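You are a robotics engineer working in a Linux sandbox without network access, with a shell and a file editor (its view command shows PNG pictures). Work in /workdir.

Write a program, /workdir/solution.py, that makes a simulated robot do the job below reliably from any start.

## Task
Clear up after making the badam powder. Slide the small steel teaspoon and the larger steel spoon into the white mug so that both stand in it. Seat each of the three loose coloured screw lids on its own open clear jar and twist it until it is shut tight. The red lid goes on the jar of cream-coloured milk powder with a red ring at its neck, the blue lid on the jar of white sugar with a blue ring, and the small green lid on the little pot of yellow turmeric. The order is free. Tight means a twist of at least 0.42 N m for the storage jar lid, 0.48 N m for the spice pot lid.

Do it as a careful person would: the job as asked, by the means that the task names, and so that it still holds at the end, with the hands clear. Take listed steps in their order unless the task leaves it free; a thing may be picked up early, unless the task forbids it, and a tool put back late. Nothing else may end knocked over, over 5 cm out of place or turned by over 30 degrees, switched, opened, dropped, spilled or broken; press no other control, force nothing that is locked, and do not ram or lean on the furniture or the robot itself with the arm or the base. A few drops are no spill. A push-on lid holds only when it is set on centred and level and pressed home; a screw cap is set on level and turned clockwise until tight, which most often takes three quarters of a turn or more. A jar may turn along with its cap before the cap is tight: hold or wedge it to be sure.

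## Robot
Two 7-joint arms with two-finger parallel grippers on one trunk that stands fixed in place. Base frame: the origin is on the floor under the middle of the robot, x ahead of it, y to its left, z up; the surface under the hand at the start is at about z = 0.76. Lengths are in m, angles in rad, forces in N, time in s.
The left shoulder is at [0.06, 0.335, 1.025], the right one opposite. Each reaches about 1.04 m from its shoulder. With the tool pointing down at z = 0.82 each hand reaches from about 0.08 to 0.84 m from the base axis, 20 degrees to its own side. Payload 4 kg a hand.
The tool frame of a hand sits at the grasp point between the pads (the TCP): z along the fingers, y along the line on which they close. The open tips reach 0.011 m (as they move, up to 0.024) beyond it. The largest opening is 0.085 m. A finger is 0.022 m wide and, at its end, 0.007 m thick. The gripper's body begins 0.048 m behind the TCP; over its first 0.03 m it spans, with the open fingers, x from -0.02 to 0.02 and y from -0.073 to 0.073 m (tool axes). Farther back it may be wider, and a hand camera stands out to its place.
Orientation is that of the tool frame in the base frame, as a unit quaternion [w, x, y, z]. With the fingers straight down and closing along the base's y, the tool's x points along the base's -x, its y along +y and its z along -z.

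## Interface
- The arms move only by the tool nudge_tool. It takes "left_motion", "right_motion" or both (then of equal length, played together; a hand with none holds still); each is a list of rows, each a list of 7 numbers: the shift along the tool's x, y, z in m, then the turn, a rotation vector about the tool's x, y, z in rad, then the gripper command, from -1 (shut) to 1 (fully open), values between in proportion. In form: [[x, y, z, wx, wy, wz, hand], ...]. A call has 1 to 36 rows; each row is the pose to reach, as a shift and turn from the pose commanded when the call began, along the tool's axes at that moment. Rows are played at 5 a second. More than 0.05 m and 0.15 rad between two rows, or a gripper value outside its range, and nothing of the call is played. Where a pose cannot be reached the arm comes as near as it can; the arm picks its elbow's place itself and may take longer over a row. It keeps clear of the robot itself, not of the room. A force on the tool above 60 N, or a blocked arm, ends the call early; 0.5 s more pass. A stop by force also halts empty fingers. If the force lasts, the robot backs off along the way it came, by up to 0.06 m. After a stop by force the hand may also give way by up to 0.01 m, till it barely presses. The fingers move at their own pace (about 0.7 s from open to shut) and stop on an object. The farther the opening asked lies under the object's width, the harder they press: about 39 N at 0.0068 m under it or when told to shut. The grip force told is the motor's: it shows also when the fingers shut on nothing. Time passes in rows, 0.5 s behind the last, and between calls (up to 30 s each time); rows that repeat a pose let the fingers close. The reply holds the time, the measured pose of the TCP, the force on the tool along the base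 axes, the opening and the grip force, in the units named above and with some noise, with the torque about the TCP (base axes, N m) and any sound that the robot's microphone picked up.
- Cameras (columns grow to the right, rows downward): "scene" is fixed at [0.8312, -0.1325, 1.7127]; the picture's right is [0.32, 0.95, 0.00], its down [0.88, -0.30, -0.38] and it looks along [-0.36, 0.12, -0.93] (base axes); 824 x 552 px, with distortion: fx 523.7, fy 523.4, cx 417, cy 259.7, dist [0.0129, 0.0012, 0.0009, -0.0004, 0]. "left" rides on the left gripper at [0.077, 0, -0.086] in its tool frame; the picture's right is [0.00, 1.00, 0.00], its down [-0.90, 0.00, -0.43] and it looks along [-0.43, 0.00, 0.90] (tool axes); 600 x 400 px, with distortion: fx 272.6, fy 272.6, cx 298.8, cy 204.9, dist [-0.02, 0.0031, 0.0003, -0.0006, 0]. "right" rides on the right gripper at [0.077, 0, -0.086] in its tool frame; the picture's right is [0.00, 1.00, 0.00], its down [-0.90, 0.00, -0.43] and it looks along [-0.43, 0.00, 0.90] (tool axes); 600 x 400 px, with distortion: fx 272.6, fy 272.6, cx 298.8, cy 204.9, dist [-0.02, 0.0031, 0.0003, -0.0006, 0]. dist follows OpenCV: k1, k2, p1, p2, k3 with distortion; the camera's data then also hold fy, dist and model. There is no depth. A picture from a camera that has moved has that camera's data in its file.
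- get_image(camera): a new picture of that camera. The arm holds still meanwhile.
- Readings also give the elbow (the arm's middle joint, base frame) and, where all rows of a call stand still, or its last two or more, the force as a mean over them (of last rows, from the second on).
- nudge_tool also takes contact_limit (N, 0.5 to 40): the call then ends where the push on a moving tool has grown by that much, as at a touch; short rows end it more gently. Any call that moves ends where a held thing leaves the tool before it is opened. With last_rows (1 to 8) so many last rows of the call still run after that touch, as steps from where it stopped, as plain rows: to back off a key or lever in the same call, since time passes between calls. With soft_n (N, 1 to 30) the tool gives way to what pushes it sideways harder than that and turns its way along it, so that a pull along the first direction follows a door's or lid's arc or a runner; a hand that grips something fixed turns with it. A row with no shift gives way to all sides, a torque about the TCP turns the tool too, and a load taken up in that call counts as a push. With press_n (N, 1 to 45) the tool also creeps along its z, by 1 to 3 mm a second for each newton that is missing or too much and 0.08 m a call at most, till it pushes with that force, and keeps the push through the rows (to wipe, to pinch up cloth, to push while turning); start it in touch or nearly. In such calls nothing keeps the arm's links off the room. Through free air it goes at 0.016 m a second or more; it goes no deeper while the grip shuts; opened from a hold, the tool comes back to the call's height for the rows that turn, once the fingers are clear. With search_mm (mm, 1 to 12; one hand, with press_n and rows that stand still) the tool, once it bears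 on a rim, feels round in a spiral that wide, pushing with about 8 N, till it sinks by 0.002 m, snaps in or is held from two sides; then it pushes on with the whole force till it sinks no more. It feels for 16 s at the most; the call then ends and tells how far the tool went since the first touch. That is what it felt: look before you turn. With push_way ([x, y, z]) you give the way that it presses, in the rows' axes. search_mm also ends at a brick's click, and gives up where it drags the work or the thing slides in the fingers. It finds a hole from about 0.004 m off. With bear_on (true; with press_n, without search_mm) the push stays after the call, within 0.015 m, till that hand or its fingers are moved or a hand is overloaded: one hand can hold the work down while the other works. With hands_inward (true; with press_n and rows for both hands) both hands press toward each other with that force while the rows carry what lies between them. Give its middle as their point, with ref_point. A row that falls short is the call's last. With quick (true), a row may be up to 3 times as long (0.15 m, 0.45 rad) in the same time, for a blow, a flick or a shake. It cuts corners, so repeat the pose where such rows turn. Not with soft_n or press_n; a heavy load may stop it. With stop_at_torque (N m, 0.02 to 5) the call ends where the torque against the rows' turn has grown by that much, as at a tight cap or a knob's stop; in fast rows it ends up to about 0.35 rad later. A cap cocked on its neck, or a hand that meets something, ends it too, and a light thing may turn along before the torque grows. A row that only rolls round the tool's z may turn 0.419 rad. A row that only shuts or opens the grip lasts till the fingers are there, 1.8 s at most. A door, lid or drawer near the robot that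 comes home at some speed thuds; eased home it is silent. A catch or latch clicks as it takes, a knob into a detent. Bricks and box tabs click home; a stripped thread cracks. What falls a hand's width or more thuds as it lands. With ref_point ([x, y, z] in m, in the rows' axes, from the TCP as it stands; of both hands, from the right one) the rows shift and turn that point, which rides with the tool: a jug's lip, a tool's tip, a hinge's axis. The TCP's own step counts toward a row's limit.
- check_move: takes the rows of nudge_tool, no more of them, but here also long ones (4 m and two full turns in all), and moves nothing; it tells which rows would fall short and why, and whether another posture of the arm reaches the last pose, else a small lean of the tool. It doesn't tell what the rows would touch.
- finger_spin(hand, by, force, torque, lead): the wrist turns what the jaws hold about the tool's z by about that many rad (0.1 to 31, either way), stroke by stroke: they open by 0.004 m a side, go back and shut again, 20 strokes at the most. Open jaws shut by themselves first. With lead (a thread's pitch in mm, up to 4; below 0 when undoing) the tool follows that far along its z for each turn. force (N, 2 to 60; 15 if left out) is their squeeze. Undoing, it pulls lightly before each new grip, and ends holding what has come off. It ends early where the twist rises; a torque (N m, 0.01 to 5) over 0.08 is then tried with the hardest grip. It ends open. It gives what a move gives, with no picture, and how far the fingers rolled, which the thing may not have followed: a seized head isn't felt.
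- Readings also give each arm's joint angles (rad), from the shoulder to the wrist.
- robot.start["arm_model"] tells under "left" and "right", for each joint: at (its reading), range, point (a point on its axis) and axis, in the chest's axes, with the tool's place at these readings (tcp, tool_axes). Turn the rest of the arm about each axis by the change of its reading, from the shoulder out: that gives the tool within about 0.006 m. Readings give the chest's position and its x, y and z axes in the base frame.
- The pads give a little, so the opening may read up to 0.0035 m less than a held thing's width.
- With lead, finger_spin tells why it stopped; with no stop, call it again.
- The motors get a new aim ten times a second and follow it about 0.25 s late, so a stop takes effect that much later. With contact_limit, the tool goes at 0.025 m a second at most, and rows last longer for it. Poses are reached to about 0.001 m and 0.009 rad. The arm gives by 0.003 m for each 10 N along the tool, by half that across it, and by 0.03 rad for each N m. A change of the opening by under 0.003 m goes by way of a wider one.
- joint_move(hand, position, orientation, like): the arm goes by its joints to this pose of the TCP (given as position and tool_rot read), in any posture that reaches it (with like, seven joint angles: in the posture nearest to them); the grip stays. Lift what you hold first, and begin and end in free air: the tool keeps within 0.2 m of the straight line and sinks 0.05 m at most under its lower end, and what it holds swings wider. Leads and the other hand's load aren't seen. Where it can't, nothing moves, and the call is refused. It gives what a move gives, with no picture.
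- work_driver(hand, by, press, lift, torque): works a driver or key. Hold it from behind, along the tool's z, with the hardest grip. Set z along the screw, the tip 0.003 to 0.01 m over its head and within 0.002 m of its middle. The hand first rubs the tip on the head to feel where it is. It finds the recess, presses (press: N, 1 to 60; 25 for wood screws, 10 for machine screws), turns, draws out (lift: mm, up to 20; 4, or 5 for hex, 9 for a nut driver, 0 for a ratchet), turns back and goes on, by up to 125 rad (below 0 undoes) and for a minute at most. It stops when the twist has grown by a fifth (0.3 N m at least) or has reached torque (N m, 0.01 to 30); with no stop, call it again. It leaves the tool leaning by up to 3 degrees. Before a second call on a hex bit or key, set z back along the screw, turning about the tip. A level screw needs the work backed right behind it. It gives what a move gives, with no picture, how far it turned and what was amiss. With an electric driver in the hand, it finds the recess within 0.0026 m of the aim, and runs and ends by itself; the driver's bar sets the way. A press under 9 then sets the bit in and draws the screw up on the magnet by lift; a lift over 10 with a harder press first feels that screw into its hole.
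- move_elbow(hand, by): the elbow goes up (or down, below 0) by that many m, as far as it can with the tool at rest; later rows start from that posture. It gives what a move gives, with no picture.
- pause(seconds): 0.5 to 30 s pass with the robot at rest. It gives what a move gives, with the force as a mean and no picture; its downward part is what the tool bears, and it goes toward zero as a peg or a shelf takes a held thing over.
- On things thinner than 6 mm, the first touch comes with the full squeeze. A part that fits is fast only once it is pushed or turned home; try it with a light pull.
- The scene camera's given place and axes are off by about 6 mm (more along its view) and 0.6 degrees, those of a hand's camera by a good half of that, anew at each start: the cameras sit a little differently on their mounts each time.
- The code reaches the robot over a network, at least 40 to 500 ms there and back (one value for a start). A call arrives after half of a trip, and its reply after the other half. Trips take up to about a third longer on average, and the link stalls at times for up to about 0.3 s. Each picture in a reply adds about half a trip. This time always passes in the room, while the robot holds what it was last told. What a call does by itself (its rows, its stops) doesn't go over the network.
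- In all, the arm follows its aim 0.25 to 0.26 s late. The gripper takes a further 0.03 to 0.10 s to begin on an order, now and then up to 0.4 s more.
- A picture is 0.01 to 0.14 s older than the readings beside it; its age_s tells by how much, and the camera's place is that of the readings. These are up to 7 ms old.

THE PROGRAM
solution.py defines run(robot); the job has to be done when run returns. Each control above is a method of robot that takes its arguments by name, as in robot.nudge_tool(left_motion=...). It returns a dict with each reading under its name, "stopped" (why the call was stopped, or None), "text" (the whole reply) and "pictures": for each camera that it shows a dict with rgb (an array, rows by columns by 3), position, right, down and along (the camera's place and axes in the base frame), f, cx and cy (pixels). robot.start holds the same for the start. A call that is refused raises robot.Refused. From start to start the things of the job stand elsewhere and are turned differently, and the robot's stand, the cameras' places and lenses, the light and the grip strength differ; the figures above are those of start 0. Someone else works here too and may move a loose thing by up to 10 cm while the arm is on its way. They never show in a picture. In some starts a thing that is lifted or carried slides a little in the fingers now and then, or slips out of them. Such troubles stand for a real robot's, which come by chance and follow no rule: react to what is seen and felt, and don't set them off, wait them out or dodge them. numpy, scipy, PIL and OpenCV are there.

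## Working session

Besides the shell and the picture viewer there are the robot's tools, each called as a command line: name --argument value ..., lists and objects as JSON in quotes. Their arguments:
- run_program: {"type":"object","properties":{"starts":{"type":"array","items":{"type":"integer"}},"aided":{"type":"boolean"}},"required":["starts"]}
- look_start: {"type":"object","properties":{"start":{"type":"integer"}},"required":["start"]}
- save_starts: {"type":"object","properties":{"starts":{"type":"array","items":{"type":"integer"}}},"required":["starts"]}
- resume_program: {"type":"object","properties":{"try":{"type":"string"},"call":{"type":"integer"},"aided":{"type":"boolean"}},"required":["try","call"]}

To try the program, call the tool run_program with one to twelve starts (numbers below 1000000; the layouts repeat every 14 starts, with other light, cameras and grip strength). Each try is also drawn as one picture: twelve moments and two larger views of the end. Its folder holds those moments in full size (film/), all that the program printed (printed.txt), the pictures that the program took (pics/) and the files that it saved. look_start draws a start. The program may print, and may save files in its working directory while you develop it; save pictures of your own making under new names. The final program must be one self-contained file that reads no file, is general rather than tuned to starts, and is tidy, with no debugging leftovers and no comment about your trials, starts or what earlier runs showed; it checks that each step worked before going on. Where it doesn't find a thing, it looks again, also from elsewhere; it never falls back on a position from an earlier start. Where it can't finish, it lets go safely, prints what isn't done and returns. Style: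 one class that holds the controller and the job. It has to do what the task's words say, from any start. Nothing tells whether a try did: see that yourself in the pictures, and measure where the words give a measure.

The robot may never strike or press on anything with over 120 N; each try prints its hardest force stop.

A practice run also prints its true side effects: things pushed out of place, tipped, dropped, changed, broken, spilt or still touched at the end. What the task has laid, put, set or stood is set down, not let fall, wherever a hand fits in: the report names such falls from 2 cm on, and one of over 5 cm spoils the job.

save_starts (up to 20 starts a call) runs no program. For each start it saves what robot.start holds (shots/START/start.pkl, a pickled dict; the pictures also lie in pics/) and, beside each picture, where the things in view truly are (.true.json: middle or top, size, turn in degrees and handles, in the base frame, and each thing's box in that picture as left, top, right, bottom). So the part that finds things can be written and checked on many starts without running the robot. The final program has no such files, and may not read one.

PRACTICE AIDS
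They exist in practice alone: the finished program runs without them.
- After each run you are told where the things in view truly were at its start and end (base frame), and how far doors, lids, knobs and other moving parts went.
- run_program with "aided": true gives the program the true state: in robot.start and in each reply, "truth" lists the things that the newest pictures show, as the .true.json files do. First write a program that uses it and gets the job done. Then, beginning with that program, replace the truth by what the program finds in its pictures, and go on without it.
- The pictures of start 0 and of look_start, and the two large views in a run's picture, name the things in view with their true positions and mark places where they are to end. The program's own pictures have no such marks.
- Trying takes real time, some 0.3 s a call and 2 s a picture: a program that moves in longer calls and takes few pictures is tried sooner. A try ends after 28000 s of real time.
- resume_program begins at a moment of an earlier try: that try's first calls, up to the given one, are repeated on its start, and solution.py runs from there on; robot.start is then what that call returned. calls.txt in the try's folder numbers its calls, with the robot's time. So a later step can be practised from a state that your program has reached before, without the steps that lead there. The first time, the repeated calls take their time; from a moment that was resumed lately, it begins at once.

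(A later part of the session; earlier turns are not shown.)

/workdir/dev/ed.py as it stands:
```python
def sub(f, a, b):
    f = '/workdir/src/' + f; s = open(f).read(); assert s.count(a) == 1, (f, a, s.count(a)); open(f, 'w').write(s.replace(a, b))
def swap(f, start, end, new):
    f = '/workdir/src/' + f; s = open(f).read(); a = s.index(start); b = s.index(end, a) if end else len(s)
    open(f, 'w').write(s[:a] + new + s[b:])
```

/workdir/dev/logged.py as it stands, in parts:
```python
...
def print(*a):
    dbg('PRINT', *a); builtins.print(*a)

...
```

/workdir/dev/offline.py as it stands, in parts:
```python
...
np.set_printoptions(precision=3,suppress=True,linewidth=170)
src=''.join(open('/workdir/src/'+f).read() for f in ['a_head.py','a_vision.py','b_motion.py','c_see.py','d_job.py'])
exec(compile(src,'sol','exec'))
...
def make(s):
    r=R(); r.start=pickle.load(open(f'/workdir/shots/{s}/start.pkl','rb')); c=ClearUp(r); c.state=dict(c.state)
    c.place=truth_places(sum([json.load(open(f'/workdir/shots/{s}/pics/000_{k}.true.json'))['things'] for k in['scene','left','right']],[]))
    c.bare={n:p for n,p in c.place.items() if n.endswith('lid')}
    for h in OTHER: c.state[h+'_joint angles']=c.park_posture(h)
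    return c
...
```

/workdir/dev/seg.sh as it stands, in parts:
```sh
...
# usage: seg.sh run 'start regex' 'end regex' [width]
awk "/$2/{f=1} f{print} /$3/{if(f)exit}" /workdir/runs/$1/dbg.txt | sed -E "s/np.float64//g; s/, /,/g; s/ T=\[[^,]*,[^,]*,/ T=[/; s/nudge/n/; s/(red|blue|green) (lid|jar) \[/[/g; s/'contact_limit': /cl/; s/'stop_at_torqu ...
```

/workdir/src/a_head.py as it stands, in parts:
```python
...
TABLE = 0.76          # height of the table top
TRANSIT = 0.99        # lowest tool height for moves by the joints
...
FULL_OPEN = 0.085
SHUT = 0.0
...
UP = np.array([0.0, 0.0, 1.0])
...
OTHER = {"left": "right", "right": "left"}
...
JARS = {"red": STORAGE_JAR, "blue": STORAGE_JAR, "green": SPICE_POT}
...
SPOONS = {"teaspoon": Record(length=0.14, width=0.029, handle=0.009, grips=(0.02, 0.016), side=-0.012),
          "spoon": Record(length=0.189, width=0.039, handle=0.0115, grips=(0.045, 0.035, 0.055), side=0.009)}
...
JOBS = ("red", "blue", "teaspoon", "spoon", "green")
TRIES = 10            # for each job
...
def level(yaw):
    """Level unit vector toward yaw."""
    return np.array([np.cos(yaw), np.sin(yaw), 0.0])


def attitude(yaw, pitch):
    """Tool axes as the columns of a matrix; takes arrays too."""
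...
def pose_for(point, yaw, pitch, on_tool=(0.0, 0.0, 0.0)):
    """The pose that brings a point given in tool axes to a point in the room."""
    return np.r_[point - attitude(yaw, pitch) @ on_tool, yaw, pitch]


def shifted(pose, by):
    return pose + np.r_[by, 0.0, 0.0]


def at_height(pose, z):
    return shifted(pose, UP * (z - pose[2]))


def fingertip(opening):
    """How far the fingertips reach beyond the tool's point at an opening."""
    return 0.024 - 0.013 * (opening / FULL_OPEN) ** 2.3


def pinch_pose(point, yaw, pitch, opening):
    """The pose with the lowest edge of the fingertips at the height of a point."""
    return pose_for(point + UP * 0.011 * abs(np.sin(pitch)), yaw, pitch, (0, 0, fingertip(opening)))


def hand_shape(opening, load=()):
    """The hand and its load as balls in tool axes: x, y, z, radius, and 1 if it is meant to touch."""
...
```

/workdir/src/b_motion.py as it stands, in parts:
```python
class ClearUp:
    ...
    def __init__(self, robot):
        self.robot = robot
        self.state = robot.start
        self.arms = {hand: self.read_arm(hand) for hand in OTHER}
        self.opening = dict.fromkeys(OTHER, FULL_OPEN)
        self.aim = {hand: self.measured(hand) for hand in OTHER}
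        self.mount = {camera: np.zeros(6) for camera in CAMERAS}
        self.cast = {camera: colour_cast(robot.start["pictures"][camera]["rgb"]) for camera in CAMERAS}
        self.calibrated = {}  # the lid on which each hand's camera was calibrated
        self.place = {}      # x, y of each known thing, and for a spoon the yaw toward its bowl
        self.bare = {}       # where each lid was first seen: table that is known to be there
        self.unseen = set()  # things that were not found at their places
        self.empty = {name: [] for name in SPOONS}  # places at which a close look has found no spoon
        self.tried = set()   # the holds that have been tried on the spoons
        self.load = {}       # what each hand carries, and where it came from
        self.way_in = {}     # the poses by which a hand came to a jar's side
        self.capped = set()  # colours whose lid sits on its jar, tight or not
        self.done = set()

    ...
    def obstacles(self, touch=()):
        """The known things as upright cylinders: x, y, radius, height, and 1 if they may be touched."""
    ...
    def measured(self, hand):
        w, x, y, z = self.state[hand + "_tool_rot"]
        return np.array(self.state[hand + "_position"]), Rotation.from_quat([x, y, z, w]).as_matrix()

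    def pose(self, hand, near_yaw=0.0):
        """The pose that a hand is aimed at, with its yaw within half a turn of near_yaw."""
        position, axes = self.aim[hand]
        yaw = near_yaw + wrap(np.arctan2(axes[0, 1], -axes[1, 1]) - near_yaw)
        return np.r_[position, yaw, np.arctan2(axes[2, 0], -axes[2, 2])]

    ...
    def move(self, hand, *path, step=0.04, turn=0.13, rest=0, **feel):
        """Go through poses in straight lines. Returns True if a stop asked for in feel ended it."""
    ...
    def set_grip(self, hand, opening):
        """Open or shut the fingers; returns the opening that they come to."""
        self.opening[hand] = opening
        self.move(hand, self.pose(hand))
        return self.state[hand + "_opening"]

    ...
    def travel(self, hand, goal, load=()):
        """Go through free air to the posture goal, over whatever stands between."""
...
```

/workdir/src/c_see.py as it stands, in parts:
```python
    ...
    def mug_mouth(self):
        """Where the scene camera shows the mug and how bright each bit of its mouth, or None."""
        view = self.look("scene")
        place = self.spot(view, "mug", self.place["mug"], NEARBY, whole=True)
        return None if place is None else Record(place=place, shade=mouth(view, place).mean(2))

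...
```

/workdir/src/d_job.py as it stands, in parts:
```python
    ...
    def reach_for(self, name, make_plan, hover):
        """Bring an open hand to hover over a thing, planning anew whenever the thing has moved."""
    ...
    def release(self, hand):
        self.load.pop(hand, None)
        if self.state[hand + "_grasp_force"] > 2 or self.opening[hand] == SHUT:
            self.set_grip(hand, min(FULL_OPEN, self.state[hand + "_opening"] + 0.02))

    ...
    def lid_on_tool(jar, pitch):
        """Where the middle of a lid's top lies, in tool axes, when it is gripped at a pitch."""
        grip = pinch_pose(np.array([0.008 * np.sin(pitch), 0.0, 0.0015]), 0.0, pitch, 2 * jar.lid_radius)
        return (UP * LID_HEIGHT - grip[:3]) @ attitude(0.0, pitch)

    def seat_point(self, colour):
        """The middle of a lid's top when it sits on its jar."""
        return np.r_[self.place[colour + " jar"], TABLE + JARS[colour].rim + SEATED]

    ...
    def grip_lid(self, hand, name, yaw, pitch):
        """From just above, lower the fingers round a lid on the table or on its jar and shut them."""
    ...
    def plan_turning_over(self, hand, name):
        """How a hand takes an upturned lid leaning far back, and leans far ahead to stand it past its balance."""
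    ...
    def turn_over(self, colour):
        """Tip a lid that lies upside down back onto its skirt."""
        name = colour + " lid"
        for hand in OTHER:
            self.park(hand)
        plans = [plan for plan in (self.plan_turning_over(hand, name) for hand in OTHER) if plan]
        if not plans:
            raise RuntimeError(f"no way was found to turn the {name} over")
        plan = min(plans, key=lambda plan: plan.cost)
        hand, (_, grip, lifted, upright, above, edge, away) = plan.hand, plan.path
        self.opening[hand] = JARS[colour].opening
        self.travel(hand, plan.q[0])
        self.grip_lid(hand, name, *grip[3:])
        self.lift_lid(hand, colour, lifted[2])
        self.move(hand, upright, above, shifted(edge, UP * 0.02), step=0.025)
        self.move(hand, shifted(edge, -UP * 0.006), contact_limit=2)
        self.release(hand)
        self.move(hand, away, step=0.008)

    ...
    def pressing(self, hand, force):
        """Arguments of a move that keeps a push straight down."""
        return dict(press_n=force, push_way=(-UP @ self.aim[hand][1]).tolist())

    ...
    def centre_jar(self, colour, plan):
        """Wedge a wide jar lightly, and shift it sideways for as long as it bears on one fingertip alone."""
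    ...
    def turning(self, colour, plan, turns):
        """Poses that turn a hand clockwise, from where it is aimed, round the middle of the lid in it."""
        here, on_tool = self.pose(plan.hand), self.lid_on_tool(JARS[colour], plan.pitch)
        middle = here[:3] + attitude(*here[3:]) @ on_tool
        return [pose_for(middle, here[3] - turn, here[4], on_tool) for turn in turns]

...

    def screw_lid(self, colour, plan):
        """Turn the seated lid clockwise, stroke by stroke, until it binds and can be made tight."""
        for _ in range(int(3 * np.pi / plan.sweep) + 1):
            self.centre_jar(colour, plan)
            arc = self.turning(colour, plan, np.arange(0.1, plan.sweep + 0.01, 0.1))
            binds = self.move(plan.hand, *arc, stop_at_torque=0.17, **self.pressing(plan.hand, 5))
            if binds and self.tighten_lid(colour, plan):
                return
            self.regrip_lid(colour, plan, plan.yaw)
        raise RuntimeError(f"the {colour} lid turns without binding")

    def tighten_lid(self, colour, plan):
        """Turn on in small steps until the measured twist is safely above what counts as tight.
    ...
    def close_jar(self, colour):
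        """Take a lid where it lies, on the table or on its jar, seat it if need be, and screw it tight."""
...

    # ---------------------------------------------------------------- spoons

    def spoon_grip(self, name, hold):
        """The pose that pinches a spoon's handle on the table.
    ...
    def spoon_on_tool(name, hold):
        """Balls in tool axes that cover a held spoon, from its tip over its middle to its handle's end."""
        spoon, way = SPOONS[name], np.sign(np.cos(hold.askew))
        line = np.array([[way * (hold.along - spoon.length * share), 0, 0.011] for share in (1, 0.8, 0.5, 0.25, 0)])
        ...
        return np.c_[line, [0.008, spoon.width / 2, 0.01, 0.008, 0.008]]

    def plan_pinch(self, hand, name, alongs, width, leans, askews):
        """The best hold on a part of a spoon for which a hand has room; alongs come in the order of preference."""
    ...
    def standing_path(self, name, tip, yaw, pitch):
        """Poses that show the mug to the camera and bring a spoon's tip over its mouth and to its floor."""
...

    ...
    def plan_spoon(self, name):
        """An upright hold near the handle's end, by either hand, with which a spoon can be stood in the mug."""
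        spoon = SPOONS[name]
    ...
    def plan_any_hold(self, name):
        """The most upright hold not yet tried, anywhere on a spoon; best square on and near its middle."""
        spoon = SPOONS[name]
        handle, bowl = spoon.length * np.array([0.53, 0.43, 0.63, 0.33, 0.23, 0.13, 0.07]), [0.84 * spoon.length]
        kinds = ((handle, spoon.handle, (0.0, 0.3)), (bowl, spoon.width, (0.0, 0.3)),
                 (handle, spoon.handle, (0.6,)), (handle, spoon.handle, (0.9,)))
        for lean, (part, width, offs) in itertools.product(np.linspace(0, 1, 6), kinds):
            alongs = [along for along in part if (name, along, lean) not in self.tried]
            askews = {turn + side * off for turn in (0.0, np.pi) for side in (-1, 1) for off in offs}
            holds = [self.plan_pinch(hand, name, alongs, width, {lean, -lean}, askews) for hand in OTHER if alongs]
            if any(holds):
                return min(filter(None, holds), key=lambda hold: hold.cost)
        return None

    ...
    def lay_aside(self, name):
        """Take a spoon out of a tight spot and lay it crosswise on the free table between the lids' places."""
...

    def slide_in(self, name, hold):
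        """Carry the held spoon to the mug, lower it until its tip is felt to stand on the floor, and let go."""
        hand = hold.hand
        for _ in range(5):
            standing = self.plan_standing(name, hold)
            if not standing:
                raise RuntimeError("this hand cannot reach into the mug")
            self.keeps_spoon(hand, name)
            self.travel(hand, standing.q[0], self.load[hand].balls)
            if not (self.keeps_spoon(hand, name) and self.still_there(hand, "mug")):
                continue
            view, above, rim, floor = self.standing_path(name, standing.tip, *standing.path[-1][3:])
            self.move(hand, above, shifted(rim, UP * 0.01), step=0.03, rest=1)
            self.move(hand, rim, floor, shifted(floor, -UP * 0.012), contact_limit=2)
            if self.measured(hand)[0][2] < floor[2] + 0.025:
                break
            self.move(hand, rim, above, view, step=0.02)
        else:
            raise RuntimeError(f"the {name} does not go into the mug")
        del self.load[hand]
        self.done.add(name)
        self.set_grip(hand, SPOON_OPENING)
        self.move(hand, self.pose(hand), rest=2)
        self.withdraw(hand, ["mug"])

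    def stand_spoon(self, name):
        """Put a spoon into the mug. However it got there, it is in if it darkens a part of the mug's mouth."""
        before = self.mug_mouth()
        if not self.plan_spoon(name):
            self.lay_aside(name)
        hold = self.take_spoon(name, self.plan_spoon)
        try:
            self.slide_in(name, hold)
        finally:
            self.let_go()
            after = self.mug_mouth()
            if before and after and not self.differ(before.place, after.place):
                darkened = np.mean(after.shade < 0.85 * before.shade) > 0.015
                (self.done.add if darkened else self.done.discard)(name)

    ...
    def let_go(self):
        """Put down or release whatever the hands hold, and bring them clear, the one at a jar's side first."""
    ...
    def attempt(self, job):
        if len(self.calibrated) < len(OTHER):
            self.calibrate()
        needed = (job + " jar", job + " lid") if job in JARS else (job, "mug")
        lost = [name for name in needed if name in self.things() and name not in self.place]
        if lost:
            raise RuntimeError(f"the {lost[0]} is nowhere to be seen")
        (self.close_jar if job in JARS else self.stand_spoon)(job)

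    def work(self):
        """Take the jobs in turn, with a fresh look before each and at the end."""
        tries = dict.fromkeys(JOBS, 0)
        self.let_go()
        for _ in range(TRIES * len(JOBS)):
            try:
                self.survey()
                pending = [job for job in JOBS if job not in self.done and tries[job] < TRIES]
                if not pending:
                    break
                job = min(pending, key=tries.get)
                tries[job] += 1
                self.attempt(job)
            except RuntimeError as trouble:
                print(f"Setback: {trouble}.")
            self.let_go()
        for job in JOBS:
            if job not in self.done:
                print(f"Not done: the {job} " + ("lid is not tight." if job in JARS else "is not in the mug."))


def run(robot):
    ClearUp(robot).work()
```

```bash
cd /workdir/dev; python3 - <<'EOF'
from ed import *
sub('d_job.py','''    def slide_in(self, name, hold):''','''    def plan_raking(self, hand, name):
        """How the shut fingertips push a part of a spoon sideways, to where there is most room round it."""
        (x, y, yaw), length = self.place[name], SPOONS[name].length
        tall = np.array([thing for thing in self.obstacles() if thing[3] > 0.05])
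        options = []
        for share, side, push in itertools.product((-0.38, 0.0, 0.34), (-1, 1), (0.03, 0.05)):
            point, way = np.array([x, y, TABLE]) + share * length * level(yaw), level(yaw + side * np.pi / 2)
            room = (cdist([(point + push * way)[:2]], tall[:, :2]) - tall[:, 2]).min()
            for turn, lean in itertools.product(np.arange(-6, 6) * np.pi / 6, (0.0, -0.3, 0.3, -0.6, 0.6)):
                start = pinch_pose(point - (0.037 if share > 0 else 0.024) * way, turn, lean, SHUT)
                end = pinch_pose(point + (push - 0.015) * way, turn, lean, SHUT)
                options.append(Record(cost=abs(lean) - 60 * min(room, 0.08),
                                      path=[at_height(start, TRANSIT), start, end, at_height(end, TRANSIT)]))
        return self.plan(hand, options, hand_shape(SHUT), [name])

    def rake_out(self, name):
        """Push a spoon that no hold fits away from what stands beside it."""
        plans = [plan for plan in (self.plan_raking(hand, name) for hand in OTHER) if plan]
        self.unseen.add(name)
        if not plans:
            raise RuntimeError(f"no way was found to handle the {name}")
        plan = min(plans, key=lambda plan: plan.cost)
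        hand, (_, start, end, away) = plan.hand, plan.path
        self.set_grip(hand, 0.002)
        self.travel(hand, plan.q[0])
        self.move(hand, shifted(start, UP * 0.12), step=0.03)
        self.move(hand, shifted(start, -UP * 0.008), contact_limit=3)
        if self.measured(hand)[0][2] < start[2] + 0.004:
            height = self.pose(hand)[2] + 0.002
            self.move(hand, at_height(start, height))
            self.move(hand, at_height(end, height), contact_limit=3)
        self.move(hand, at_height(self.pose(hand), away[2]), step=0.03)

    def slide_in(self, name, hold):''')
EOF
cat > dropped2.py <<'EOF'
exec(open('/workdir/dev/offline.py').read().split("if __name__")[0])
rng=np.random.default_rng(int(sys.argv[1]))
def gap(c,name):
    P=c.place; c.place={name:P[name]}; a=c.obstacles()[1:]; c.place={k:v for k,v in P.items() if k!=name}; b=c.obstacles()[1:]; c.place=P
    b=b[(b[:,4]==0)&(b[:,3]<0.13)]; a[a[:,2]<0.01,2]=0.005; a[a[:,2]>0.01,2]=0.014
    return (cdist(a[:,:2],b[:,:2])-a[:,2:3]-b[:,2]).min()
def desc(p): return p and (p.hand,round(p.along,3),round(p.lean,1),round(p.askew,2),round(p.gap,3))
def push(c,name,p):
    """rough quasi-static model"""
    L=SPOONS[name].length; tip=lambda pose: (pose[:3]+attitude(*pose[3:])[:,2]*0.024)[:2]
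    a,b=tip(p.path[1]),tip(p.path[2]); P=c.place[name].copy(); u=(b-a)/np.linalg.norm(b-a)
    obs=[(c.place[k],0.045 if 'green' not in k else 0.028) for k in c.place if 'jar' in k]+[(c.place['mug'],0.039)]
    def resolve(f,r):
        d=level(P[2])[:2]; s=np.clip((f-P[:2])@d,-L/2+0.005,L/2-0.012); q=P[:2]+s*d; w=0.014 if s>0.2*L else 0.005
        v=q-f; n=np.linalg.norm(v); pen=r+w-n
        if pen>0:
            v/=n; k2=(L/3.2)**2; cr=s*(d[0]*v[1]-d[1]*v[0]); lam=pen/(1+cr*cr/k2)
            P[:2]+=lam*v; P[2]+=lam*cr/k2
    for f in np.linspace(a,b,80):
        for _ in range(4):
            resolve(f,0.009)
            for o,r in obs: resolve(o,r)
    return P
t0=time.time(); first=True
while time.time()-t0<float(sys.argv[2]):
    s=int(rng.integers(14)); c=make(s); name=('teaspoon','teaspoon','spoon')[rng.integers(3)]
    if first and sys.argv[1]=='0': s=0; c=make(0); name='teaspoon'
    for j in ('red','blue','green'): c.done.add(j); c.capped.add(j); del c.place[j+' lid']
    other='spoon' if name=='teaspoon' else 'teaspoon'; c.done.add(other); del c.place[other]
    u=rng.uniform(0.4,1); mid=c.place[name][:2]*(1-u)+u*c.place['mug']+rng.normal(0,0.05,2)
    c.place[name]=np.r_[mid,rng.uniform(-np.pi,np.pi)]
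    if first and sys.argv[1]=='0': c.place[name]=np.array([0.723,0.053,np.radians(101)]); c.place['red jar']=np.array([0.67,0.008]); c.place['blue jar']=np.array([0.677,0.207])
    g=gap(c,name)
    if not (first and sys.argv[1]=='0') and not 0<g<0.02: first=False; continue
    first=False
    t=time.time(); p=c.plan_any_hold(name)
    if p and abs(p.lean)<0.3: print(s,name,'easy',flush=True); continue
    line=f"{s} {name} {c.place[name].round(3)} g{g:.3f} hold {desc(p)} t{time.time()-t:.0f}"
    for k in range(2):
        t=time.time(); ps=[x for x in (c.plan_raking(h,name) for h in OTHER) if x]
        if not ps: line+=' NORAKE'; break
        r=min(ps,key=lambda x:x.cost); line+=f" | rake {r.hand} cost{r.cost:.1f} lean{r.path[1][4]:.1f} gap{r.gap:.3f} t{time.time()-t:.0f}"
        c.place[name]=push(c,name,r); p=c.plan_any_hold(name); line+=f" -> {c.place[name].round(3)} {desc(p)}"
        if p: break
    print(line,flush=True)
EOF
export OMP_NUM_THREADS=1 OPENBLAS_NUM_THREADS=1; (timeout 420 python3 dropped2.py 0 300 > /tmp/d0.txt 2>&1 &) ; timeout 420 python3 dropped2.py 1 300 > /tmp/d1.txt 2>&1; sleep 20; grep -c easy /tmp/d0.txt /tmp/d1.txt; grep -hv easy /tmp/d0.txt /tmp/d1.txt | sed 's/np.float64//g'
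```

```text
/tmp/d0.txt:26
/tmp/d1.txt:27
0 teaspoon [0.723 0.053 1.763] g0.011 hold None t7 NORAKE
5 teaspoon [0.643 0.046 0.725] g0.002 hold ('left', (0.01), (-0.4), 0.0, (0.005)) t4 | rake left cost2.0 lean0.6 gap0.004 t5 -> [0.623 0.041 1.487] ('left', 0.118, (0.0), -0.3, (0.003))
4 spoon [0.834 0.217 2.09 ] g0.013 hold ('left', (0.119), (0.4), 0.3, (0.016)) t1 | rake left cost-3.4 lean-0.6 gap0.011 t1 -> [0.85  0.223 1.774] ('left', (0.119), (0.4), 0.9, (0.024))
11 spoon [ 0.647  0.124 -0.536] g0.007 hold ('left', (0.013), (-0.4), 0.9, (0.011)) t3 NORAKE
3 spoon [0.806 0.125 1.439] g0.006 hold ('left', (0.119), (0.4), 0.9, (0.02)) t1 | rake left cost-3.7 lean0.6 gap0.014 t1 -> [0.788 0.125 1.755] ('left', (0.1), (0.4), 0.3, (0.017))
13 spoon [0.956 0.243 3.023] g0.014 hold ('left', 0.159, (0.6), 0.0, (0.034)) t1 | rake left cost-4.2 lean0.6 gap0.019 t1 -> [0.965 0.267 2.552] ('left', 0.159, (0.6), 0.3, (0.039))
9 teaspoon [ 0.754  0.058 -1.515] g0.001 hold None t4 NORAKE
13 teaspoon [ 0.933  0.154 -0.978] g0.000 hold ('left', (0.01), (-0.6), 0.6, (0.009)) t1 NORAKE
11 teaspoon [0.639 0.115 0.642] g0.003 hold ('right', (0.018), (0.4), 2.24, (0.005)) t3 | rake left cost-1.9 lean0.6 gap0.008 t3 -> [0.633 0.125 0.322] ('left', (0.01), (0.0), 0.6, (0.006))
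5 spoon [ 0.812  0.069 -2.596] g0.015 hold ('left', (0.1), (0.4), -0.6, (0.022)) t1 | rake left cost-2.1 lean0.6 gap0.005 t2 -> [ 0.799  0.083 -2.2  ] ('left', (0.1), (0.4), -0.9, (0.02))
13 teaspoon [0.88  0.201 2.506] g0.008 hold ('left', 0.118, (0.4), 0.3, (0.026)) t1 | rake left cost-4.2 lean0.6 gap0.019 t1 -> [0.873 0.185 2.927] ('left', 0.118, (0.4), 0.0, (0.024))
7 teaspoon [0.69  0.122 0.357] g0.010 hold ('left', (0.01), (-0.4), -0.9, (0.004)) t3 NORAKE
9 teaspoon [0.725 0.036 1.362] g0.000 hold None t5 NORAKE
7 spoon [ 0.736  0.176 -1.682] g0.011 hold None t4 NORAKE
0 spoon [ 0.821  0.009 -0.151] g0.002 hold ('right', (0.1), (0.6), 4.04, (0.011)) t2 NORAKE
8 teaspoon [ 0.666  0.158 -2.243] g0.005 hold None t6 NORAKE
4 spoon [ 0.828  0.171 -1.112] g0.005 hold ('left', (0.081), (0.4), 3.44, (0.017)) t1 | rake left cost-2.0 lean0.6 gap0.005 t1 -> [ 0.802  0.158 -1.112] ('left', (0.119), (0.4), 3.44, (0.009))
5 spoon [ 0.844  0.056 -2.726] g0.005 hold ('left', (0.1), (0.6), -0.3, (0.004)) t1 | rake left cost-1.9 lean0.6 gap0.011 t1 -> [ 0.824  0.101 -2.726] ('left', (0.119), (0.4), -0.3, (0.028))
1 teaspoon [ 0.78   0.155 -2.129] g0.002 hold None t3 NORAKE
5 teaspoon [0.762 0.047 0.906] g0.005 hold ('left', (0.074), (0.6), 0.9, (0.003)) t1 NORAKE
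1 spoon [0.778 0.314 1.66 ] g0.003 hold ('left', (0.119), (0.4), 0.6, (0.011)) t1 | rake left cost-4.5 lean0.3 gap0.025 t1 -> [0.795 0.312 1.348] ('left', (0.119), (0.4), 0.9, (0.01))
5 spoon [0.753 0.097 0.322] g0.020 hold ('left', (0.1), (0.4), 3.14, (0.004)) t1 | rake left cost-2.4 lean0.6 gap0.004 t1 -> [0.745 0.112 0.638] ('left', (0.1), (0.2), 2.24, (0.003))
1 spoon [0.701 0.196 2.232] g0.006 hold ('left', 0.159, (1.0), 0.3, (0.005)) t3 | rake left cost2.2 lean0.6 gap0.004 t4 -> [0.679 0.223 1.531] ('left', (0.025), (0.0), 3.44, (0.011))
10 teaspoon [ 0.783  0.101 -2.678] g0.005 hold ('left', (0.046), (0.4), -0.3, (0.004)) t1 | rake left cost-2.1 lean0.3 gap0.003 t2 -> [ 0.796  0.075 -2.678] ('left', (0.046), (0.4), -0.6, (0.013))
13 teaspoon [ 0.743  0.145 -1.611] g0.013 hold ('left', (0.01), (0.4), 3.44, (0.004)) t1 NORAKE
2 teaspoon [ 0.832 -0.105 -1.457] g0.009 hold None t3 NORAKE
7 teaspoon [ 0.821  0.202 -0.843] g0.002 hold None t4 NORAKE
5 teaspoon [ 0.672  0.095 -2.538] g0.018 hold ('right', (0.088), (-0.6), 2.24, (0.008)) t3 | rake right cost1.6 lean-0.6 gap0.008 t2 -> [ 0.702  0.102 -2.286] None NORAKE
13 teaspoon [0.881 0.167 0.64 ] g0.011 hold ('left', (0.01), (0.4), 2.54, (0.007)) t1 | rake left cost1.5 lean-0.6 gap0.007 t1 -> [0.898 0.143 0.914] ('left', (0.032), (0.6), 2.24, (0.02))
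13 teaspoon [0.726 0.044 2.296] g0.003 hold ('left', (0.032), (0.4), -0.3, (0.004)) t1 NORAKE
7 teaspoon [0.792 0.205 0.25 ] g0.011 hold None t4 NORAKE
9 teaspoon [0.706 0.07  2.931] g0.009 hold None t5 NORAKE
6 spoon [ 0.811  0.217 -2.178] g0.019 hold ('left', (0.1), (0.4), -0.3, (0.024)) t1 | rake left cost-3.8 lean0.6 gap0.015 t1 -> [ 0.771  0.245 -2.178] ('left', (0.1), (0.2), -0.3, (0.023))
1 spoon [ 0.908  0.123 -2.027] g0.002 hold ('right', 0.159, (-0.8), 2.84, (0.005)) t1 NORAKE
13 spoon [ 0.929  0.122 -1.084] g0.006 hold ('left', (0.025), (-0.6), 0.6, (0.02)) t1 | rake left cost2.4 lean0.6 gap0.012 t1 -> [ 0.94   0.126 -1.323] ('left', (0.013), (0.8), 3.74, (0.012))
5 spoon [0.761 0.133 1.823] g0.003 hold ('left', (0.025), (0.4), 0.3, (0.016)) t1 NORAKE
1 teaspoon [0.781 0.152 2.531] g0.005 hold None t3 NORAKE
10 teaspoon [0.877 0.133 2.342] g0.013 hold None t3 NORAKE
7 spoon [0.676 0.135 2.27 ] g0.009 hold ('right', (0.1), (-0.8), 3.74, (0.004)) t3 | rake right cost1.0 lean0.6 gap0.012 t3 -> [0.708 0.119 2.063] ('left', (0.119), (0.2), 0.3, (0.004))
0 teaspoon [ 0.84  -0.026 -2.314] g0.009 hold ('right', 0.118, (0.4), -0.3, (0.018)) t1 | rake right cost-3.0 lean0.6 gap0.020 t1 -> [ 0.83  -0.012 -2.736] ('right', (0.074), (-0.6), 3.44, (0.011))
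9 teaspoon [0.741 0.033 1.136] g0.004 hold None t4 NORAKE
5 spoon [ 1.028 -0.005  1.896] g0.014 hold None t2 NORAKE
8 teaspoon [ 0.888  0.213 -1.342] g0.007 hold ('left', (0.01), (1.0), 3.44, (0.013)) t2 NORAKE
11 teaspoon [0.659 0.094 2.595] g0.019 hold None t6 NORAKE
4 spoon [0.854 0.145 0.451] g0.001 hold ('left', (0.043), (0.4), 2.84, (0.023)) t1 | rake left cost-0.9 lean0.3 gap0.004 t1 -> [0.861 0.135 0.69 ] ('left', (0.025), (0.4), 2.54, (0.031))
8 teaspoon [0.715 0.158 2.008] g0.002 hold ('right', (0.032), (0.8), 2.54, (0.007)) t4 | rake left cost1.5 lean-0.3 gap0.005 t3 -> [0.727 0.165 2.297] None NORAKE
12 teaspoon [0.776 0.007 0.562] g0.017 hold ('right', (0.01), (-0.4), 0.3, (0.009)) t2 NORAKE
12 teaspoon [ 0.814 -0.029  2.422] g0.003 hold ('right', (0.046), (0.6), 0.6, (0.003)) t2 NORAKE
8 teaspoon [0.831 0.215 0.135] g0.002 hold None t4 NORAKE
7 teaspoon [0.783 0.184 3.068] g0.016 hold ('left', (0.046), (-0.4), 3.44, (0.004)) t1 NORAKE
10 teaspoon [0.746 0.101 2.854] g0.012 hold ('left', (0.01), (0.4), 0.0, (0.011)) t1 NORAKE
10 teaspoon [0.866 0.167 2.093] g0.002 hold None t3 NORAKE
0 teaspoon [ 0.827  0.067 -1.258] g0.005 hold None t4 NORAKE
13 teaspoon [0.776 0.121 0.393] g0.016 hold None t5 | rake left cost-2.9 lean0.6 gap0.007 t2 -> [ 0.779  0.104 -0.029] ('left', 0.118, (0.4), 3.14, (0.012))
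11 teaspoon [0.655 0.08  0.355] g0.013 hold None t7 NORAKE
13 teaspoon [0.752 0.113 1.764] g0.005 hold None t4 NORAKE
5 spoon [0.796 0.091 2.699] g0.006 hold ('left', (0.081), (0.4), 0.0, (0.028)) t1 | rake left cost0.2 lean0.6 gap0.012 t2 -> [0.8   0.11  3.095] ('left', (0.1), (0.4), 0.0, (0.021))
2 teaspoon [ 0.722 -0.022  0.616] g0.003 hold ('right', 0.118, (0.4), 3.14, (0.007)) t1 | rake left cost-2.9 lean0.6 gap0.007 t3 -> [ 0.709 -0.01   1.039] ('right', 0.118, (0.4), 3.14, (0.005))
7 teaspoon [0.826 0.204 2.33 ] g0.004 hold None t3 NORAKE
13 spoon [ 0.725  0.019 -0.934] g0.014 hold None t5 NORAKE
2 spoon [0.641 0.05  0.687] g0.015 hold None t7 | rake right cost2.2 lean0.6 gap0.003 t5 -> [0.638 0.077 0.76 ] ('left', (0.062), (0.0), 0.0, (0.005))
7 teaspoon [ 0.78   0.112 -2.122] g0.020 hold ('left', (0.088), (0.4), 4.04, (0.006)) t1 | rake left cost-1.0 lean0.3 gap0.003 t2 -> [ 0.804  0.097 -2.122] ('left', (0.06), (0.4), -0.9, (0.007))
9 teaspoon [ 0.743 -0.154 -0.821] g0.018 hold None t4 NORAKE
11 spoon [0.622 0.073 2.438] g0.007 hold ('left', (0.119), (0.6), 0.3, (0.004)) t4 | rake left cost-2.8 lean-0.6 gap0.013 t2 -> [0.612 0.058 2.754] ('right', 0.159, (0.0), 3.14, (0.01))
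9 teaspoon [ 0.793 -0.079  3.051] g0.009 hold ('right', (0.06), (-0.4), 4.04, (0.004)) t1 NORAKE
6 teaspoon [0.853 0.268 0.671] g0.012 hold ('left', (0.032), (-0.4), -0.3, (0.005)) t0 | rake left cost-3.5 lean-0.6 gap0.017 t1 -> [0.846 0.285 0.148] ('left', (0.01), (-0.2), 0.0, (0.013))
9 teaspoon [0.669 0.046 2.241] g0.011 hold ('left', (0.088), (0.8), 0.9, (0.009)) t3 | rake left cost1.2 lean0.6 gap0.010 t3 -> [0.693 0.036 1.893] None NORAKE
2 teaspoon [ 0.929 -0.07  -1.989] g0.007 hold None t2 NORAKE
4 teaspoon [0.645 0.051 0.853] g0.002 hold ('left', (0.01), (-0.4), -0.6, (0.007)) t3 NORAKE
4 teaspoon [ 0.733  0.121 -2.165] g0.018 hold None t3 NORAKE
13 teaspoon [0.65  0.103 2.664] g0.005 hold ('right', 0.118, (-0.4), 3.44, (0.013)) t1 | rake left cost0.3 lean0.6 gap0.013 t3 -> [0.637 0.115 1.808] ('left', (0.032), (-0.2), -0.9, (0.003))
9 teaspoon [ 0.807 -0.061 -1.045] g0.005 hold ('right', (0.074), (0.8), -0.9, (0.004)) t3 | rake right cost-0.9 lean0.6 gap0.007 t1 -> [ 0.82  -0.049 -0.624] None NORAKE
4 teaspoon [0.844 0.163 2.221] g0.016 hold ('left', 0.118, (0.4), 0.3, (0.01)) t1 | rake left cost0.9 lean0.6 gap0.005 t1 -> [0.865 0.183 2.171] ('left', (0.074), (0.6), 0.3, (0.013))
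13 spoon [ 0.892  0.093 -0.089] g0.009 hold ('left', (0.025), (0.4), 3.14, (0.006)) t0 | rake left cost-3.4 lean0.6 gap0.011 t1 -> [0.892 0.082 0.15 ] ('left', (0.013), (0.4), 2.84, (0.017))
10 teaspoon [0.764 0.107 0.58 ] g0.000 hold ('left', (0.088), (0.4), 2.54, (0.004)) t1 NORAKE
13 spoon [ 0.951  0.103 -0.596] g0.007 hold ('left', (0.013), (0.6), 3.44, (0.023)) t1 | rake left cost-1.9 lean0.6 gap0.012 t1 -> [ 0.944  0.086 -0.2  ] ('left', (0.025), (0.6), 3.14, (0.022))
5 teaspoon [0.819 0.055 2.941] g0.012 hold ('left', (0.088), (0.4), 0.0, (0.007)) t1 | rake left cost-2.4 lean0.6 gap0.019 t1 -> [0.829 0.103 2.941] ('left', (0.088), (0.4), 0.0, (0.023))
4 teaspoon [ 0.782  0.079 -2.348] g0.020 hold ('left', (0.06), (0.4), -0.6, (0.013)) t1 | rake left cost-1.5 lean0.6 gap0.008 t1 -> [ 0.773  0.086 -2.027] ('left', (0.046), (0.4), -0.6, (0.012))
3 teaspoon [0.636 0.064 0.248] g0.008 hold ('right', (0.01), (-0.4), -0.9, (0.012)) t3 NORAKE
12 teaspoon [0.892 0.146 1.081] g0.018 hold None t3 NORAKE
0 teaspoon [0.822 0.081 1.168] g0.011 hold None t3 NORAKE
2 teaspoon [ 0.846 -0.126 -2.993] g0.019 hold ('right', 0.118, (-0.4), 3.14, (0.013)) t1 | rake right cost0.7 lean0.6 gap0.008 t1 -> [ 0.847 -0.108 -3.415] None NORAKE
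1 spoon [ 0.79   0.19  -2.147] g0.010 hold None t3 NORAKE
9 spoon [ 0.773 -0.025  2.762] g0.002 hold None t3 NORAKE
```

```bash
cd /workdir; cp src_bak5/d_job.py src/d_job.py; cd dev; python3 - <<'EOF'
from ed import *
sub('a_head.py','''def fingertip(opening):''','''def cheapest(plans):
    return min(filter(None, plans), key=lambda plan: plan.cost, default=None)


def fingertip(opening):''')
sub('b_motion.py','''        self.tried = set()   # the holds that have been tried on the spoons
''','''        self.tried = set()   # the holds that have been tried on the spoons
        self.homes = {}      # where each jar stood that has been set aside
''')
sub('d_job.py','''        plans = [plan for plan in (self.plan_turning_over(hand, name) for hand in OTHER) if plan]
        if not plans:
            raise RuntimeError(f"no way was found to turn the {name} over")
        plan = min(plans, key=lambda plan: plan.cost)
''','''        plan = cheapest(self.plan_turning_over(hand, name) for hand in OTHER)
        if not plan:
            raise RuntimeError(f"no way was found to turn the {name} over")
''')
sub('d_job.py','''            holds = [self.plan_pinch(hand, name, alongs, width, {lean, -lean}, askews) for hand in OTHER if alongs]
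            if any(holds):
                return min(filter(None, holds), key=lambda hold: hold.cost)
''','''            hold = alongs and cheapest(self.plan_pinch(hand, name, alongs, width, {lean, -lean}, askews)
                                       for hand in OTHER)
            if hold:
                return hold
''')
sub('d_job.py','''    # ---------------------------------------------------------------- spoons
''','''    def plan_shift(self, name, goal):
        """How a hand takes a shut jar by its lid and brings it straight to a goal."""
        colour = name.split()[0]
        jar, seat = JARS[colour], self.seat_point(colour)
        for pitch in (0.0, 0.2, 0.4):
            on_tool, options = self.lid_on_tool(jar, pitch), []
            for yaw in np.arange(-5, 6) * np.pi / 6:
                start, end = (pose_for(point, yaw, pitch, on_tool) for point in (seat, np.r_[goal, seat[2]]))
                options.append(Record(cost=0.2 * abs(yaw),
                                      path=[at_height(start, TRANSIT), start, end, shifted(end, UP * 0.05)]))
            body = [(*(on_tool - UP * depth @ attitude(0.0, pitch)), jar.radius) for depth in (0.03, jar.rim - 0.04)]
            touch = [name, *SPOONS]
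            plan = cheapest(self.plan(hand, options, hand_shape(jar.opening, body), touch) for hand in OTHER)
            if plan:
                return plan
        return None

    def shift_jar(self, colour, goal):
        """Move a shut jar, just clear of the table and without turning it."""
        name = colour + " jar"
        plan = self.reach_for(name, lambda name: self.plan_shift(name, goal), hover=0.045)
        self.grip_lid(plan.hand, name, *plan.path[1][3:])
        start = self.pose(plan.hand)
        end = shifted(start, np.r_[goal - self.place[name], 0.0])
        self.move(plan.hand, shifted(start, UP * 0.006), shifted(end, UP * 0.006), step=0.01, rest=2)
        self.move(plan.hand, shifted(end, -UP * 0.002), contact_limit=6)
        self.place[name] = goal
        self.release(plan.hand)
        self.move(plan.hand, shifted(end, UP * 0.04), step=0.015, rest=2)

    # ---------------------------------------------------------------- spoons
''')
sub('d_job.py','''    def slide_in(self, name, hold):''','''    def make_room(self, name):
        """Set the shut jar that is nearest to a hemmed-in spoon aside, to where its lid lay."""
        distances = {colour: np.linalg.norm(self.place[colour + " jar"] - self.place[name][:2])
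                     for colour in self.done & set(JARS) - set(self.homes)}
        colour = min(distances, key=distances.get, default=None)
        if not colour or distances[colour] > 0.25:
            self.unseen.add(name)
            raise RuntimeError(f"no way was found to handle the {name}")
        self.homes[colour] = self.place[colour + " jar"]
        self.shift_jar(colour, self.bare[colour + " lid"])

    def slide_in(self, name, hold):''')
EOF
cat > dropped3.py <<'EOF'
exec(open('/workdir/dev/dropped2.py').read().split("t0=time")[0])
import re
cases=[]
for f in ('/tmp/d0.txt','/tmp/d1.txt'):
    for l in open(f):
        m=re.match(r"(\d+) (\w+) \[([^\]]*)\] g\S+ hold None",l)
        if m: cases.append((int(m.group(1)),m.group(2),np.array(list(map(float,m.group(3).split())))))
def aside(c,name,hold):
    balls=c.spoon_on_tool(name,hold); options=[]; home=at_height(c.spoon_grip(name,hold),hold.path[0][2]); del c.place[name]
    spots = {tuple(spot) for a in c.bare.values() for b in c.bare.values() for spot in np.linspace(a, b, 7)}
    for spot, yaw in itertools.product(spots, (-np.pi / 2, np.pi / 2)):
        pose = pose_for(np.r_[spot, TABLE + 0.011], yaw, hold.lean, balls[2, :3])
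        options.append(Record(cost=3 * np.linalg.norm((pose - home)[:2]), path=[at_height(pose, home[2]), pose]))
    way = c.plan(hold.hand, options, hand_shape(FULL_OPEN, balls + [0, 0, 0, 0.035]))
    if not way: return 'NOSPOT'
    tip, _, middle = (way.path[1][:3] + balls[:3, :3] @ attitude(*way.path[1][3:]).T)[:, :2]
    c.place[name] = np.r_[middle, np.arctan2(*(tip - middle)[::-1])]
    return 'laid ok' if c.plan_spoon(name) else 'laid NOPLAN'
for s,name,P in cases[int(sys.argv[1])::2]:
    c=make(s)
    for j in ('red','blue','green'): c.done.add(j); c.capped.add(j); del c.place[j+' lid']
    other='spoon' if name=='teaspoon' else 'teaspoon'; c.done.add(other); del c.place[other]; c.place[name]=P
    line=f"{s} {name} {P} mug{c.place['mug']}"
    for k in range(3):
        d={col:np.linalg.norm(c.place[col+' jar']-P[:2]) for col in JARS if col not in c.homes}
        col=min(d,key=d.get)
        if d[col]>0.25: line+=' GIVEUP'; break
        p=c.plan_shift(col+' jar',c.bare[col+' lid']); line+=f" | {col} {d[col]:.2f}"
        if not p: line+=' NOSHIFT'; break
        line+=f" {p.hand} pi{p.path[1][4]} gap{p.gap:.3f}"
        c.homes[col]=c.place[col+' jar']; c.place[col+' jar']=c.bare[col+' lid']
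        if c.plan_spoon(name): line+=' DIRECT'; break
        h=c.plan_any_hold(name)
        if h: line+=f' {desc(h)} {aside(c,name,h)}'; break
    c.place.pop(name,None)
    for col in c.homes:
        p=c.plan_shift(col+' jar',c.homes[col]); c.place[col+' jar']=c.homes[col]
        if not p: line+=' NOBACK'
    print(line,flush=True)
EOF
export OMP_NUM_THREADS=1 OPENBLAS_NUM_THREADS=1; (timeout 420 python3 dropped3.py 0 > /tmp/e0.txt 2>&1 &) ; timeout 420 python3 dropped3.py 1 > /tmp/e1.txt 2>&1; sleep 15; cat /tmp/e0.txt /tmp/e1.txt | sed 's/np.float64//g'
```

```text
0 teaspoon [0.723 0.053 1.763] mug[0.878 0.071] | red 0.07 left pi0.2 gap0.034 ('left', (0.074), (0.2), 0.3, (0.023)) laid ok
9 teaspoon [0.725 0.036 1.362] mug[0.809 0.028] | red 0.10 right pi0.0 gap0.030 ('right', (0.01), (-0.2), -0.3, (0.003)) laid ok
8 teaspoon [ 0.666  0.158 -2.243] mug[0.838 0.169] | blue 0.06 left pi0.0 gap0.030 ('left', (0.074), (0.0), 3.14, (0.023)) laid ok
2 teaspoon [ 0.832 -0.105 -1.457] mug[ 0.88  -0.057] | green 0.20 right pi0.0 gap0.037 | red 0.22 right pi0.0 gap0.030 GIVEUP
7 teaspoon [0.792 0.205 0.25 ] mug[0.906 0.189] | blue 0.12 left pi0.0 gap0.030 ('left', (0.032), (-0.2), 0.0, (0.037)) laid ok
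1 teaspoon [0.781 0.152 2.531] mug[0.859 0.166] | blue 0.11 left pi0.0 gap0.030 ('left', 0.118, (-0.2), 3.14, (0.011)) laid ok
9 teaspoon [0.741 0.033 1.136] mug[0.809 0.028] | red 0.11 right pi0.0 gap0.030 ('right', (0.01), (-0.4), 0.0, (0.01)) laid ok
11 teaspoon [0.659 0.094 2.595] mug[0.735 0.179] | red 0.10 left pi0.0 gap0.030 ('left', (0.06), (-0.4), 4.04, (0.009)) laid ok
10 teaspoon [0.866 0.167 2.093] mug[0.914 0.176] | blue 0.20 left pi0.0 gap0.030 | red 0.23 left pi0.0 gap0.030 GIVEUP
13 teaspoon [0.776 0.121 0.393] mug[0.981 0.165] | blue 0.10 left pi0.0 gap0.030 ('left', (0.032), (-0.2), 0.0, (0.037)) laid ok
13 teaspoon [0.752 0.113 1.764] mug[0.981 0.165] | blue 0.08 left pi0.0 gap0.030 ('left', 0.118, (0.2), 0.3, (0.04)) laid ok
13 spoon [ 0.725  0.019 -0.934] mug[0.981 0.165] | red 0.09 right pi0.0 gap0.030 ('left', (0.081), (0.2), 3.44, (0.019)) laid ok
9 teaspoon [ 0.743 -0.154 -0.821] mug[0.809 0.028] | green 0.07 right pi0.0 gap0.037 ('right', (0.074), (0.2), 3.44, (0.014)) laid ok
4 teaspoon [ 0.733  0.121 -2.165] mug[0.94  0.107] | blue 0.10 left pi0.0 gap0.030 ('left', (0.074), (0.2), -0.6, (0.021)) laid ok
0 teaspoon [0.822 0.081 1.168] mug[0.878 0.071] | red 0.17 left pi0.2 gap0.034 ('right', (0.01), (-0.6), -0.3, (0.003)) laid ok
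9 spoon [ 0.773 -0.025  2.762] mug[0.809 0.028] | red 0.11 right pi0.0 gap0.030 ('left', 0.159, (-0.4), 3.44, (0.02)) laid ok
9 teaspoon [ 0.754  0.058 -1.515] mug[0.809 0.028] | blue 0.12 left pi0.0 gap0.030 ('left', (0.01), (-0.4), 0.3, (0.02)) laid ok
7 spoon [ 0.736  0.176 -1.682] mug[0.906 0.189] | blue 0.09 left pi0.0 gap0.030 ('left', (0.1), (-0.2), 0.6, (0.032)) laid ok
1 teaspoon [ 0.78   0.155 -2.129] mug[0.859 0.166] | blue 0.11 left pi0.0 gap0.030 | red 0.12 left pi0.2 gap0.029 ('left', 0.118, (-0.4), 2.84, (0.028)) NOSPOT
7 teaspoon [ 0.821  0.202 -0.843] mug[0.906 0.189] | blue 0.15 left pi0.0 gap0.030 ('left', (0.01), (-0.2), 0.3, (0.032)) laid ok
9 teaspoon [0.706 0.07  2.931] mug[0.809 0.028] | blue 0.08 left pi0.0 gap0.030 ('left', 0.118, (0.0), 3.14, (0.013)) laid ok
10 teaspoon [0.877 0.133 2.342] mug[0.914 0.176] | red 0.22 left pi0.0 gap0.030 | blue 0.23 left pi0.0 gap0.030 GIVEUP
5 spoon [ 1.028 -0.005  1.896] mug[0.93  0.022] GIVEUP
8 teaspoon [0.831 0.215 0.135] mug[0.838 0.169] | blue 0.20 left pi0.0 gap0.030 GIVEUP
0 teaspoon [ 0.827  0.067 -1.258] mug[0.878 0.071] | red 0.17 left pi0.2 gap0.034 | blue 0.20 left pi0.0 gap0.030 ('left', (0.01), (-0.4), 0.6, (0.007)) NOSPOT
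11 teaspoon [0.655 0.08  0.355] mug[0.735 0.179] | red 0.09 left pi0.0 gap0.030 ('left', (0.032), (0.0), 0.0, (0.021)) laid ok
7 teaspoon [0.826 0.204 2.33 ] mug[0.906 0.189] | blue 0.15 left pi0.0 gap0.030 ('left', (0.088), (-0.4), 3.44, (0.01)) laid NOPLAN
2 spoon [0.641 0.05  0.687] mug[ 0.88  -0.057] | blue 0.10 left pi0.0 gap0.030 ('left', (0.1), (0.0), 3.14, (0.015)) laid ok
2 teaspoon [ 0.929 -0.07  -1.989] mug[ 0.88  -0.057] GIVEUP
12 teaspoon [0.892 0.146 1.081] mug[0.899 0.042] | blue 0.19 left pi0.0 gap0.030 | red 0.20 left pi0.2 gap0.029 GIVEUP
1 spoon [ 0.79   0.19  -2.147] mug[0.859 0.166] | blue 0.08 left pi0.0 gap0.030 ('left', (0.1), (-0.6), 2.24, (0.007)) laid ok
```

```bash
cd /workdir/dev; python3 - <<'EOF'
from ed import *
sub('d_job.py','''        before = self.mug_mouth()
        if not self.plan_spoon(name):
            self.lay_aside(name)
''','''        before = self.mug_mouth()
        if not self.plan_spoon(name):
            if not self.plan_any_hold(name):
                self.make_room(name)
            self.lay_aside(name)
''')
sub('d_job.py','''        self.shift_jar(colour, self.bare[colour + " lid"])
''','''        self.shift_jar(colour, self.bare[colour + " lid"])
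        self.let_go()
''')
sub('d_job.py','''        (self.close_jar if job in JARS else self.stand_spoon)(job)
''','''        if job in SPOONS:
            self.stand_spoon(job)
        elif job not in self.done:
            self.close_jar(job)
        else:
            self.shift_jar(job, self.homes[job])
            del self.homes[job]
''')
sub('d_job.py','''        """Take the jobs in turn, with a fresh look before each and at the end."""''','''        """Take the jobs in turn, with a fresh look before each and at the end; jars set aside go back last."""''')
sub('d_job.py','''                pending = [job for job in JOBS if job not in self.done and tries[job] < TRIES]
                if not pending:
                    break
                job = min(pending, key=tries.get)
''','''                left = [job for job in JOBS if tries[job] < TRIES]
                pending = [job for job in left if job not in self.done] or [job for job in left if job in self.homes]
                if not pending:
                    break
                job = min(pending, key=lambda job: tries[job] // 3)
''')
sub('d_job.py','''                print(f"Not done: the {job} " + ("lid is not tight." if job in JARS else "is not in the mug."))
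''','''                print(f"Not done: the {job} " + ("lid is not tight." if job in JARS else "is not in the mug."))
        for colour in self.homes:
            print(f"Not done: the {colour} jar is not back in its place.")
''')
sub('d_job.py','''            self.move(hand, rim, floor, shifted(floor, -UP * 0.012), contact_limit=2)
            if self.measured(hand)[0][2] < floor[2] + 0.025:
                break
            self.move(hand, rim, above, view, step=0.02)
''','''            touched = self.move(hand, rim, floor, shifted(floor, -UP * 0.018), contact_limit=2)
            if touched and self.measured(hand)[0][2] < floor[2] + 0.025:
                break
            self.move(hand, rim, above, view, step=0.02)
            if not touched:
                raise RuntimeError(f"the {name} is held too short to reach the mug's floor")
''')
sub('d_job.py','''        for _ in range(int(3 * np.pi / plan.sweep) + 1):
            self.centre_jar(colour, plan)
            arc = self.turning(colour, plan, np.arange(0.1, plan.sweep + 0.01, 0.1))
            binds = self.move(plan.hand, *arc, stop_at_torque=0.17, **self.pressing(plan.hand, 5))
            if binds and self.tighten_lid(colour, plan):
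                return
''','''        for _ in range(int(3 * np.pi / plan.sweep) + 1):
            if self.turn_stroke(colour, plan) and self.tighten_lid(colour, plan):
                return
''')
sub('d_job.py','''    def screw_lid(self, colour, plan):''','''    def turn_stroke(self, colour, plan):
        """Turn a lid through one stroke, wedging its jar anew on the way. Returns True where the lid binds."""
        parts = int(np.ceil(plan.sweep)) if JARS[colour].wedged else 1
        for _ in range(parts):
            self.centre_jar(colour, plan)
            arc = self.turning(colour, plan, np.arange(plan.sweep / parts, 0.01, -0.1)[::-1])
            if self.move(plan.hand, *arc, stop_at_torque=0.17, **self.pressing(plan.hand, 5)):
                return True
        return False

    def screw_lid(self, colour, plan):''')
EOF
grep -h "STOP" /tmp/ss.txt | awk '{print $2, $6, $4}' | sort -k1,1 -k3,3n | awk '{k=$1; if(c[k]++<6) print}'; python3 - <<'EOF'
exec(open('/workdir/dev/offline.py').read().split("if __name__")[0])
c=make(0)
for n in SPOONS:
    for al in SPOONS[n].grips:
        tip=c.spoon_on_tool(n,Record(along=al,askew=0,lean=0))[0,:3]
        print(n,al,[round(c.standing_path(n,tip,0,np.pi/2-s)[-1][2],4) for s in (0.18,0.3,0.42)])
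EOF
```

```text
spoon 1.28 0.8963
spoon 1.27 0.8985
spoon 1.15 0.8987
spoon 1.15 0.8987
spoon 1.15 0.9004
spoon 1.15 0.9013
teaspoon 1.15 0.8781
teaspoon 1.15 0.8784
teaspoon 1.27 0.8794
teaspoon 1.28 0.8797
teaspoon 1.15 0.8798
teaspoon 1.15 0.8801
teaspoon 0.02 [np.float64(0.8871), np.float64(0.8851), np.float64(0.8813)]
teaspoon 0.016 [np.float64(0.8911), np.float64(0.8889), np.float64(0.885)]
spoon 0.045 [np.float64(0.9108), np.float64(0.908), np.float64(0.9032)]
spoon 0.035 [np.float64(0.9206), np.float64(0.9176), np.float64(0.9124)]
spoon 0.055 [np.float64(0.9009), np.float64(0.8985), np.float64(0.8941)]
```

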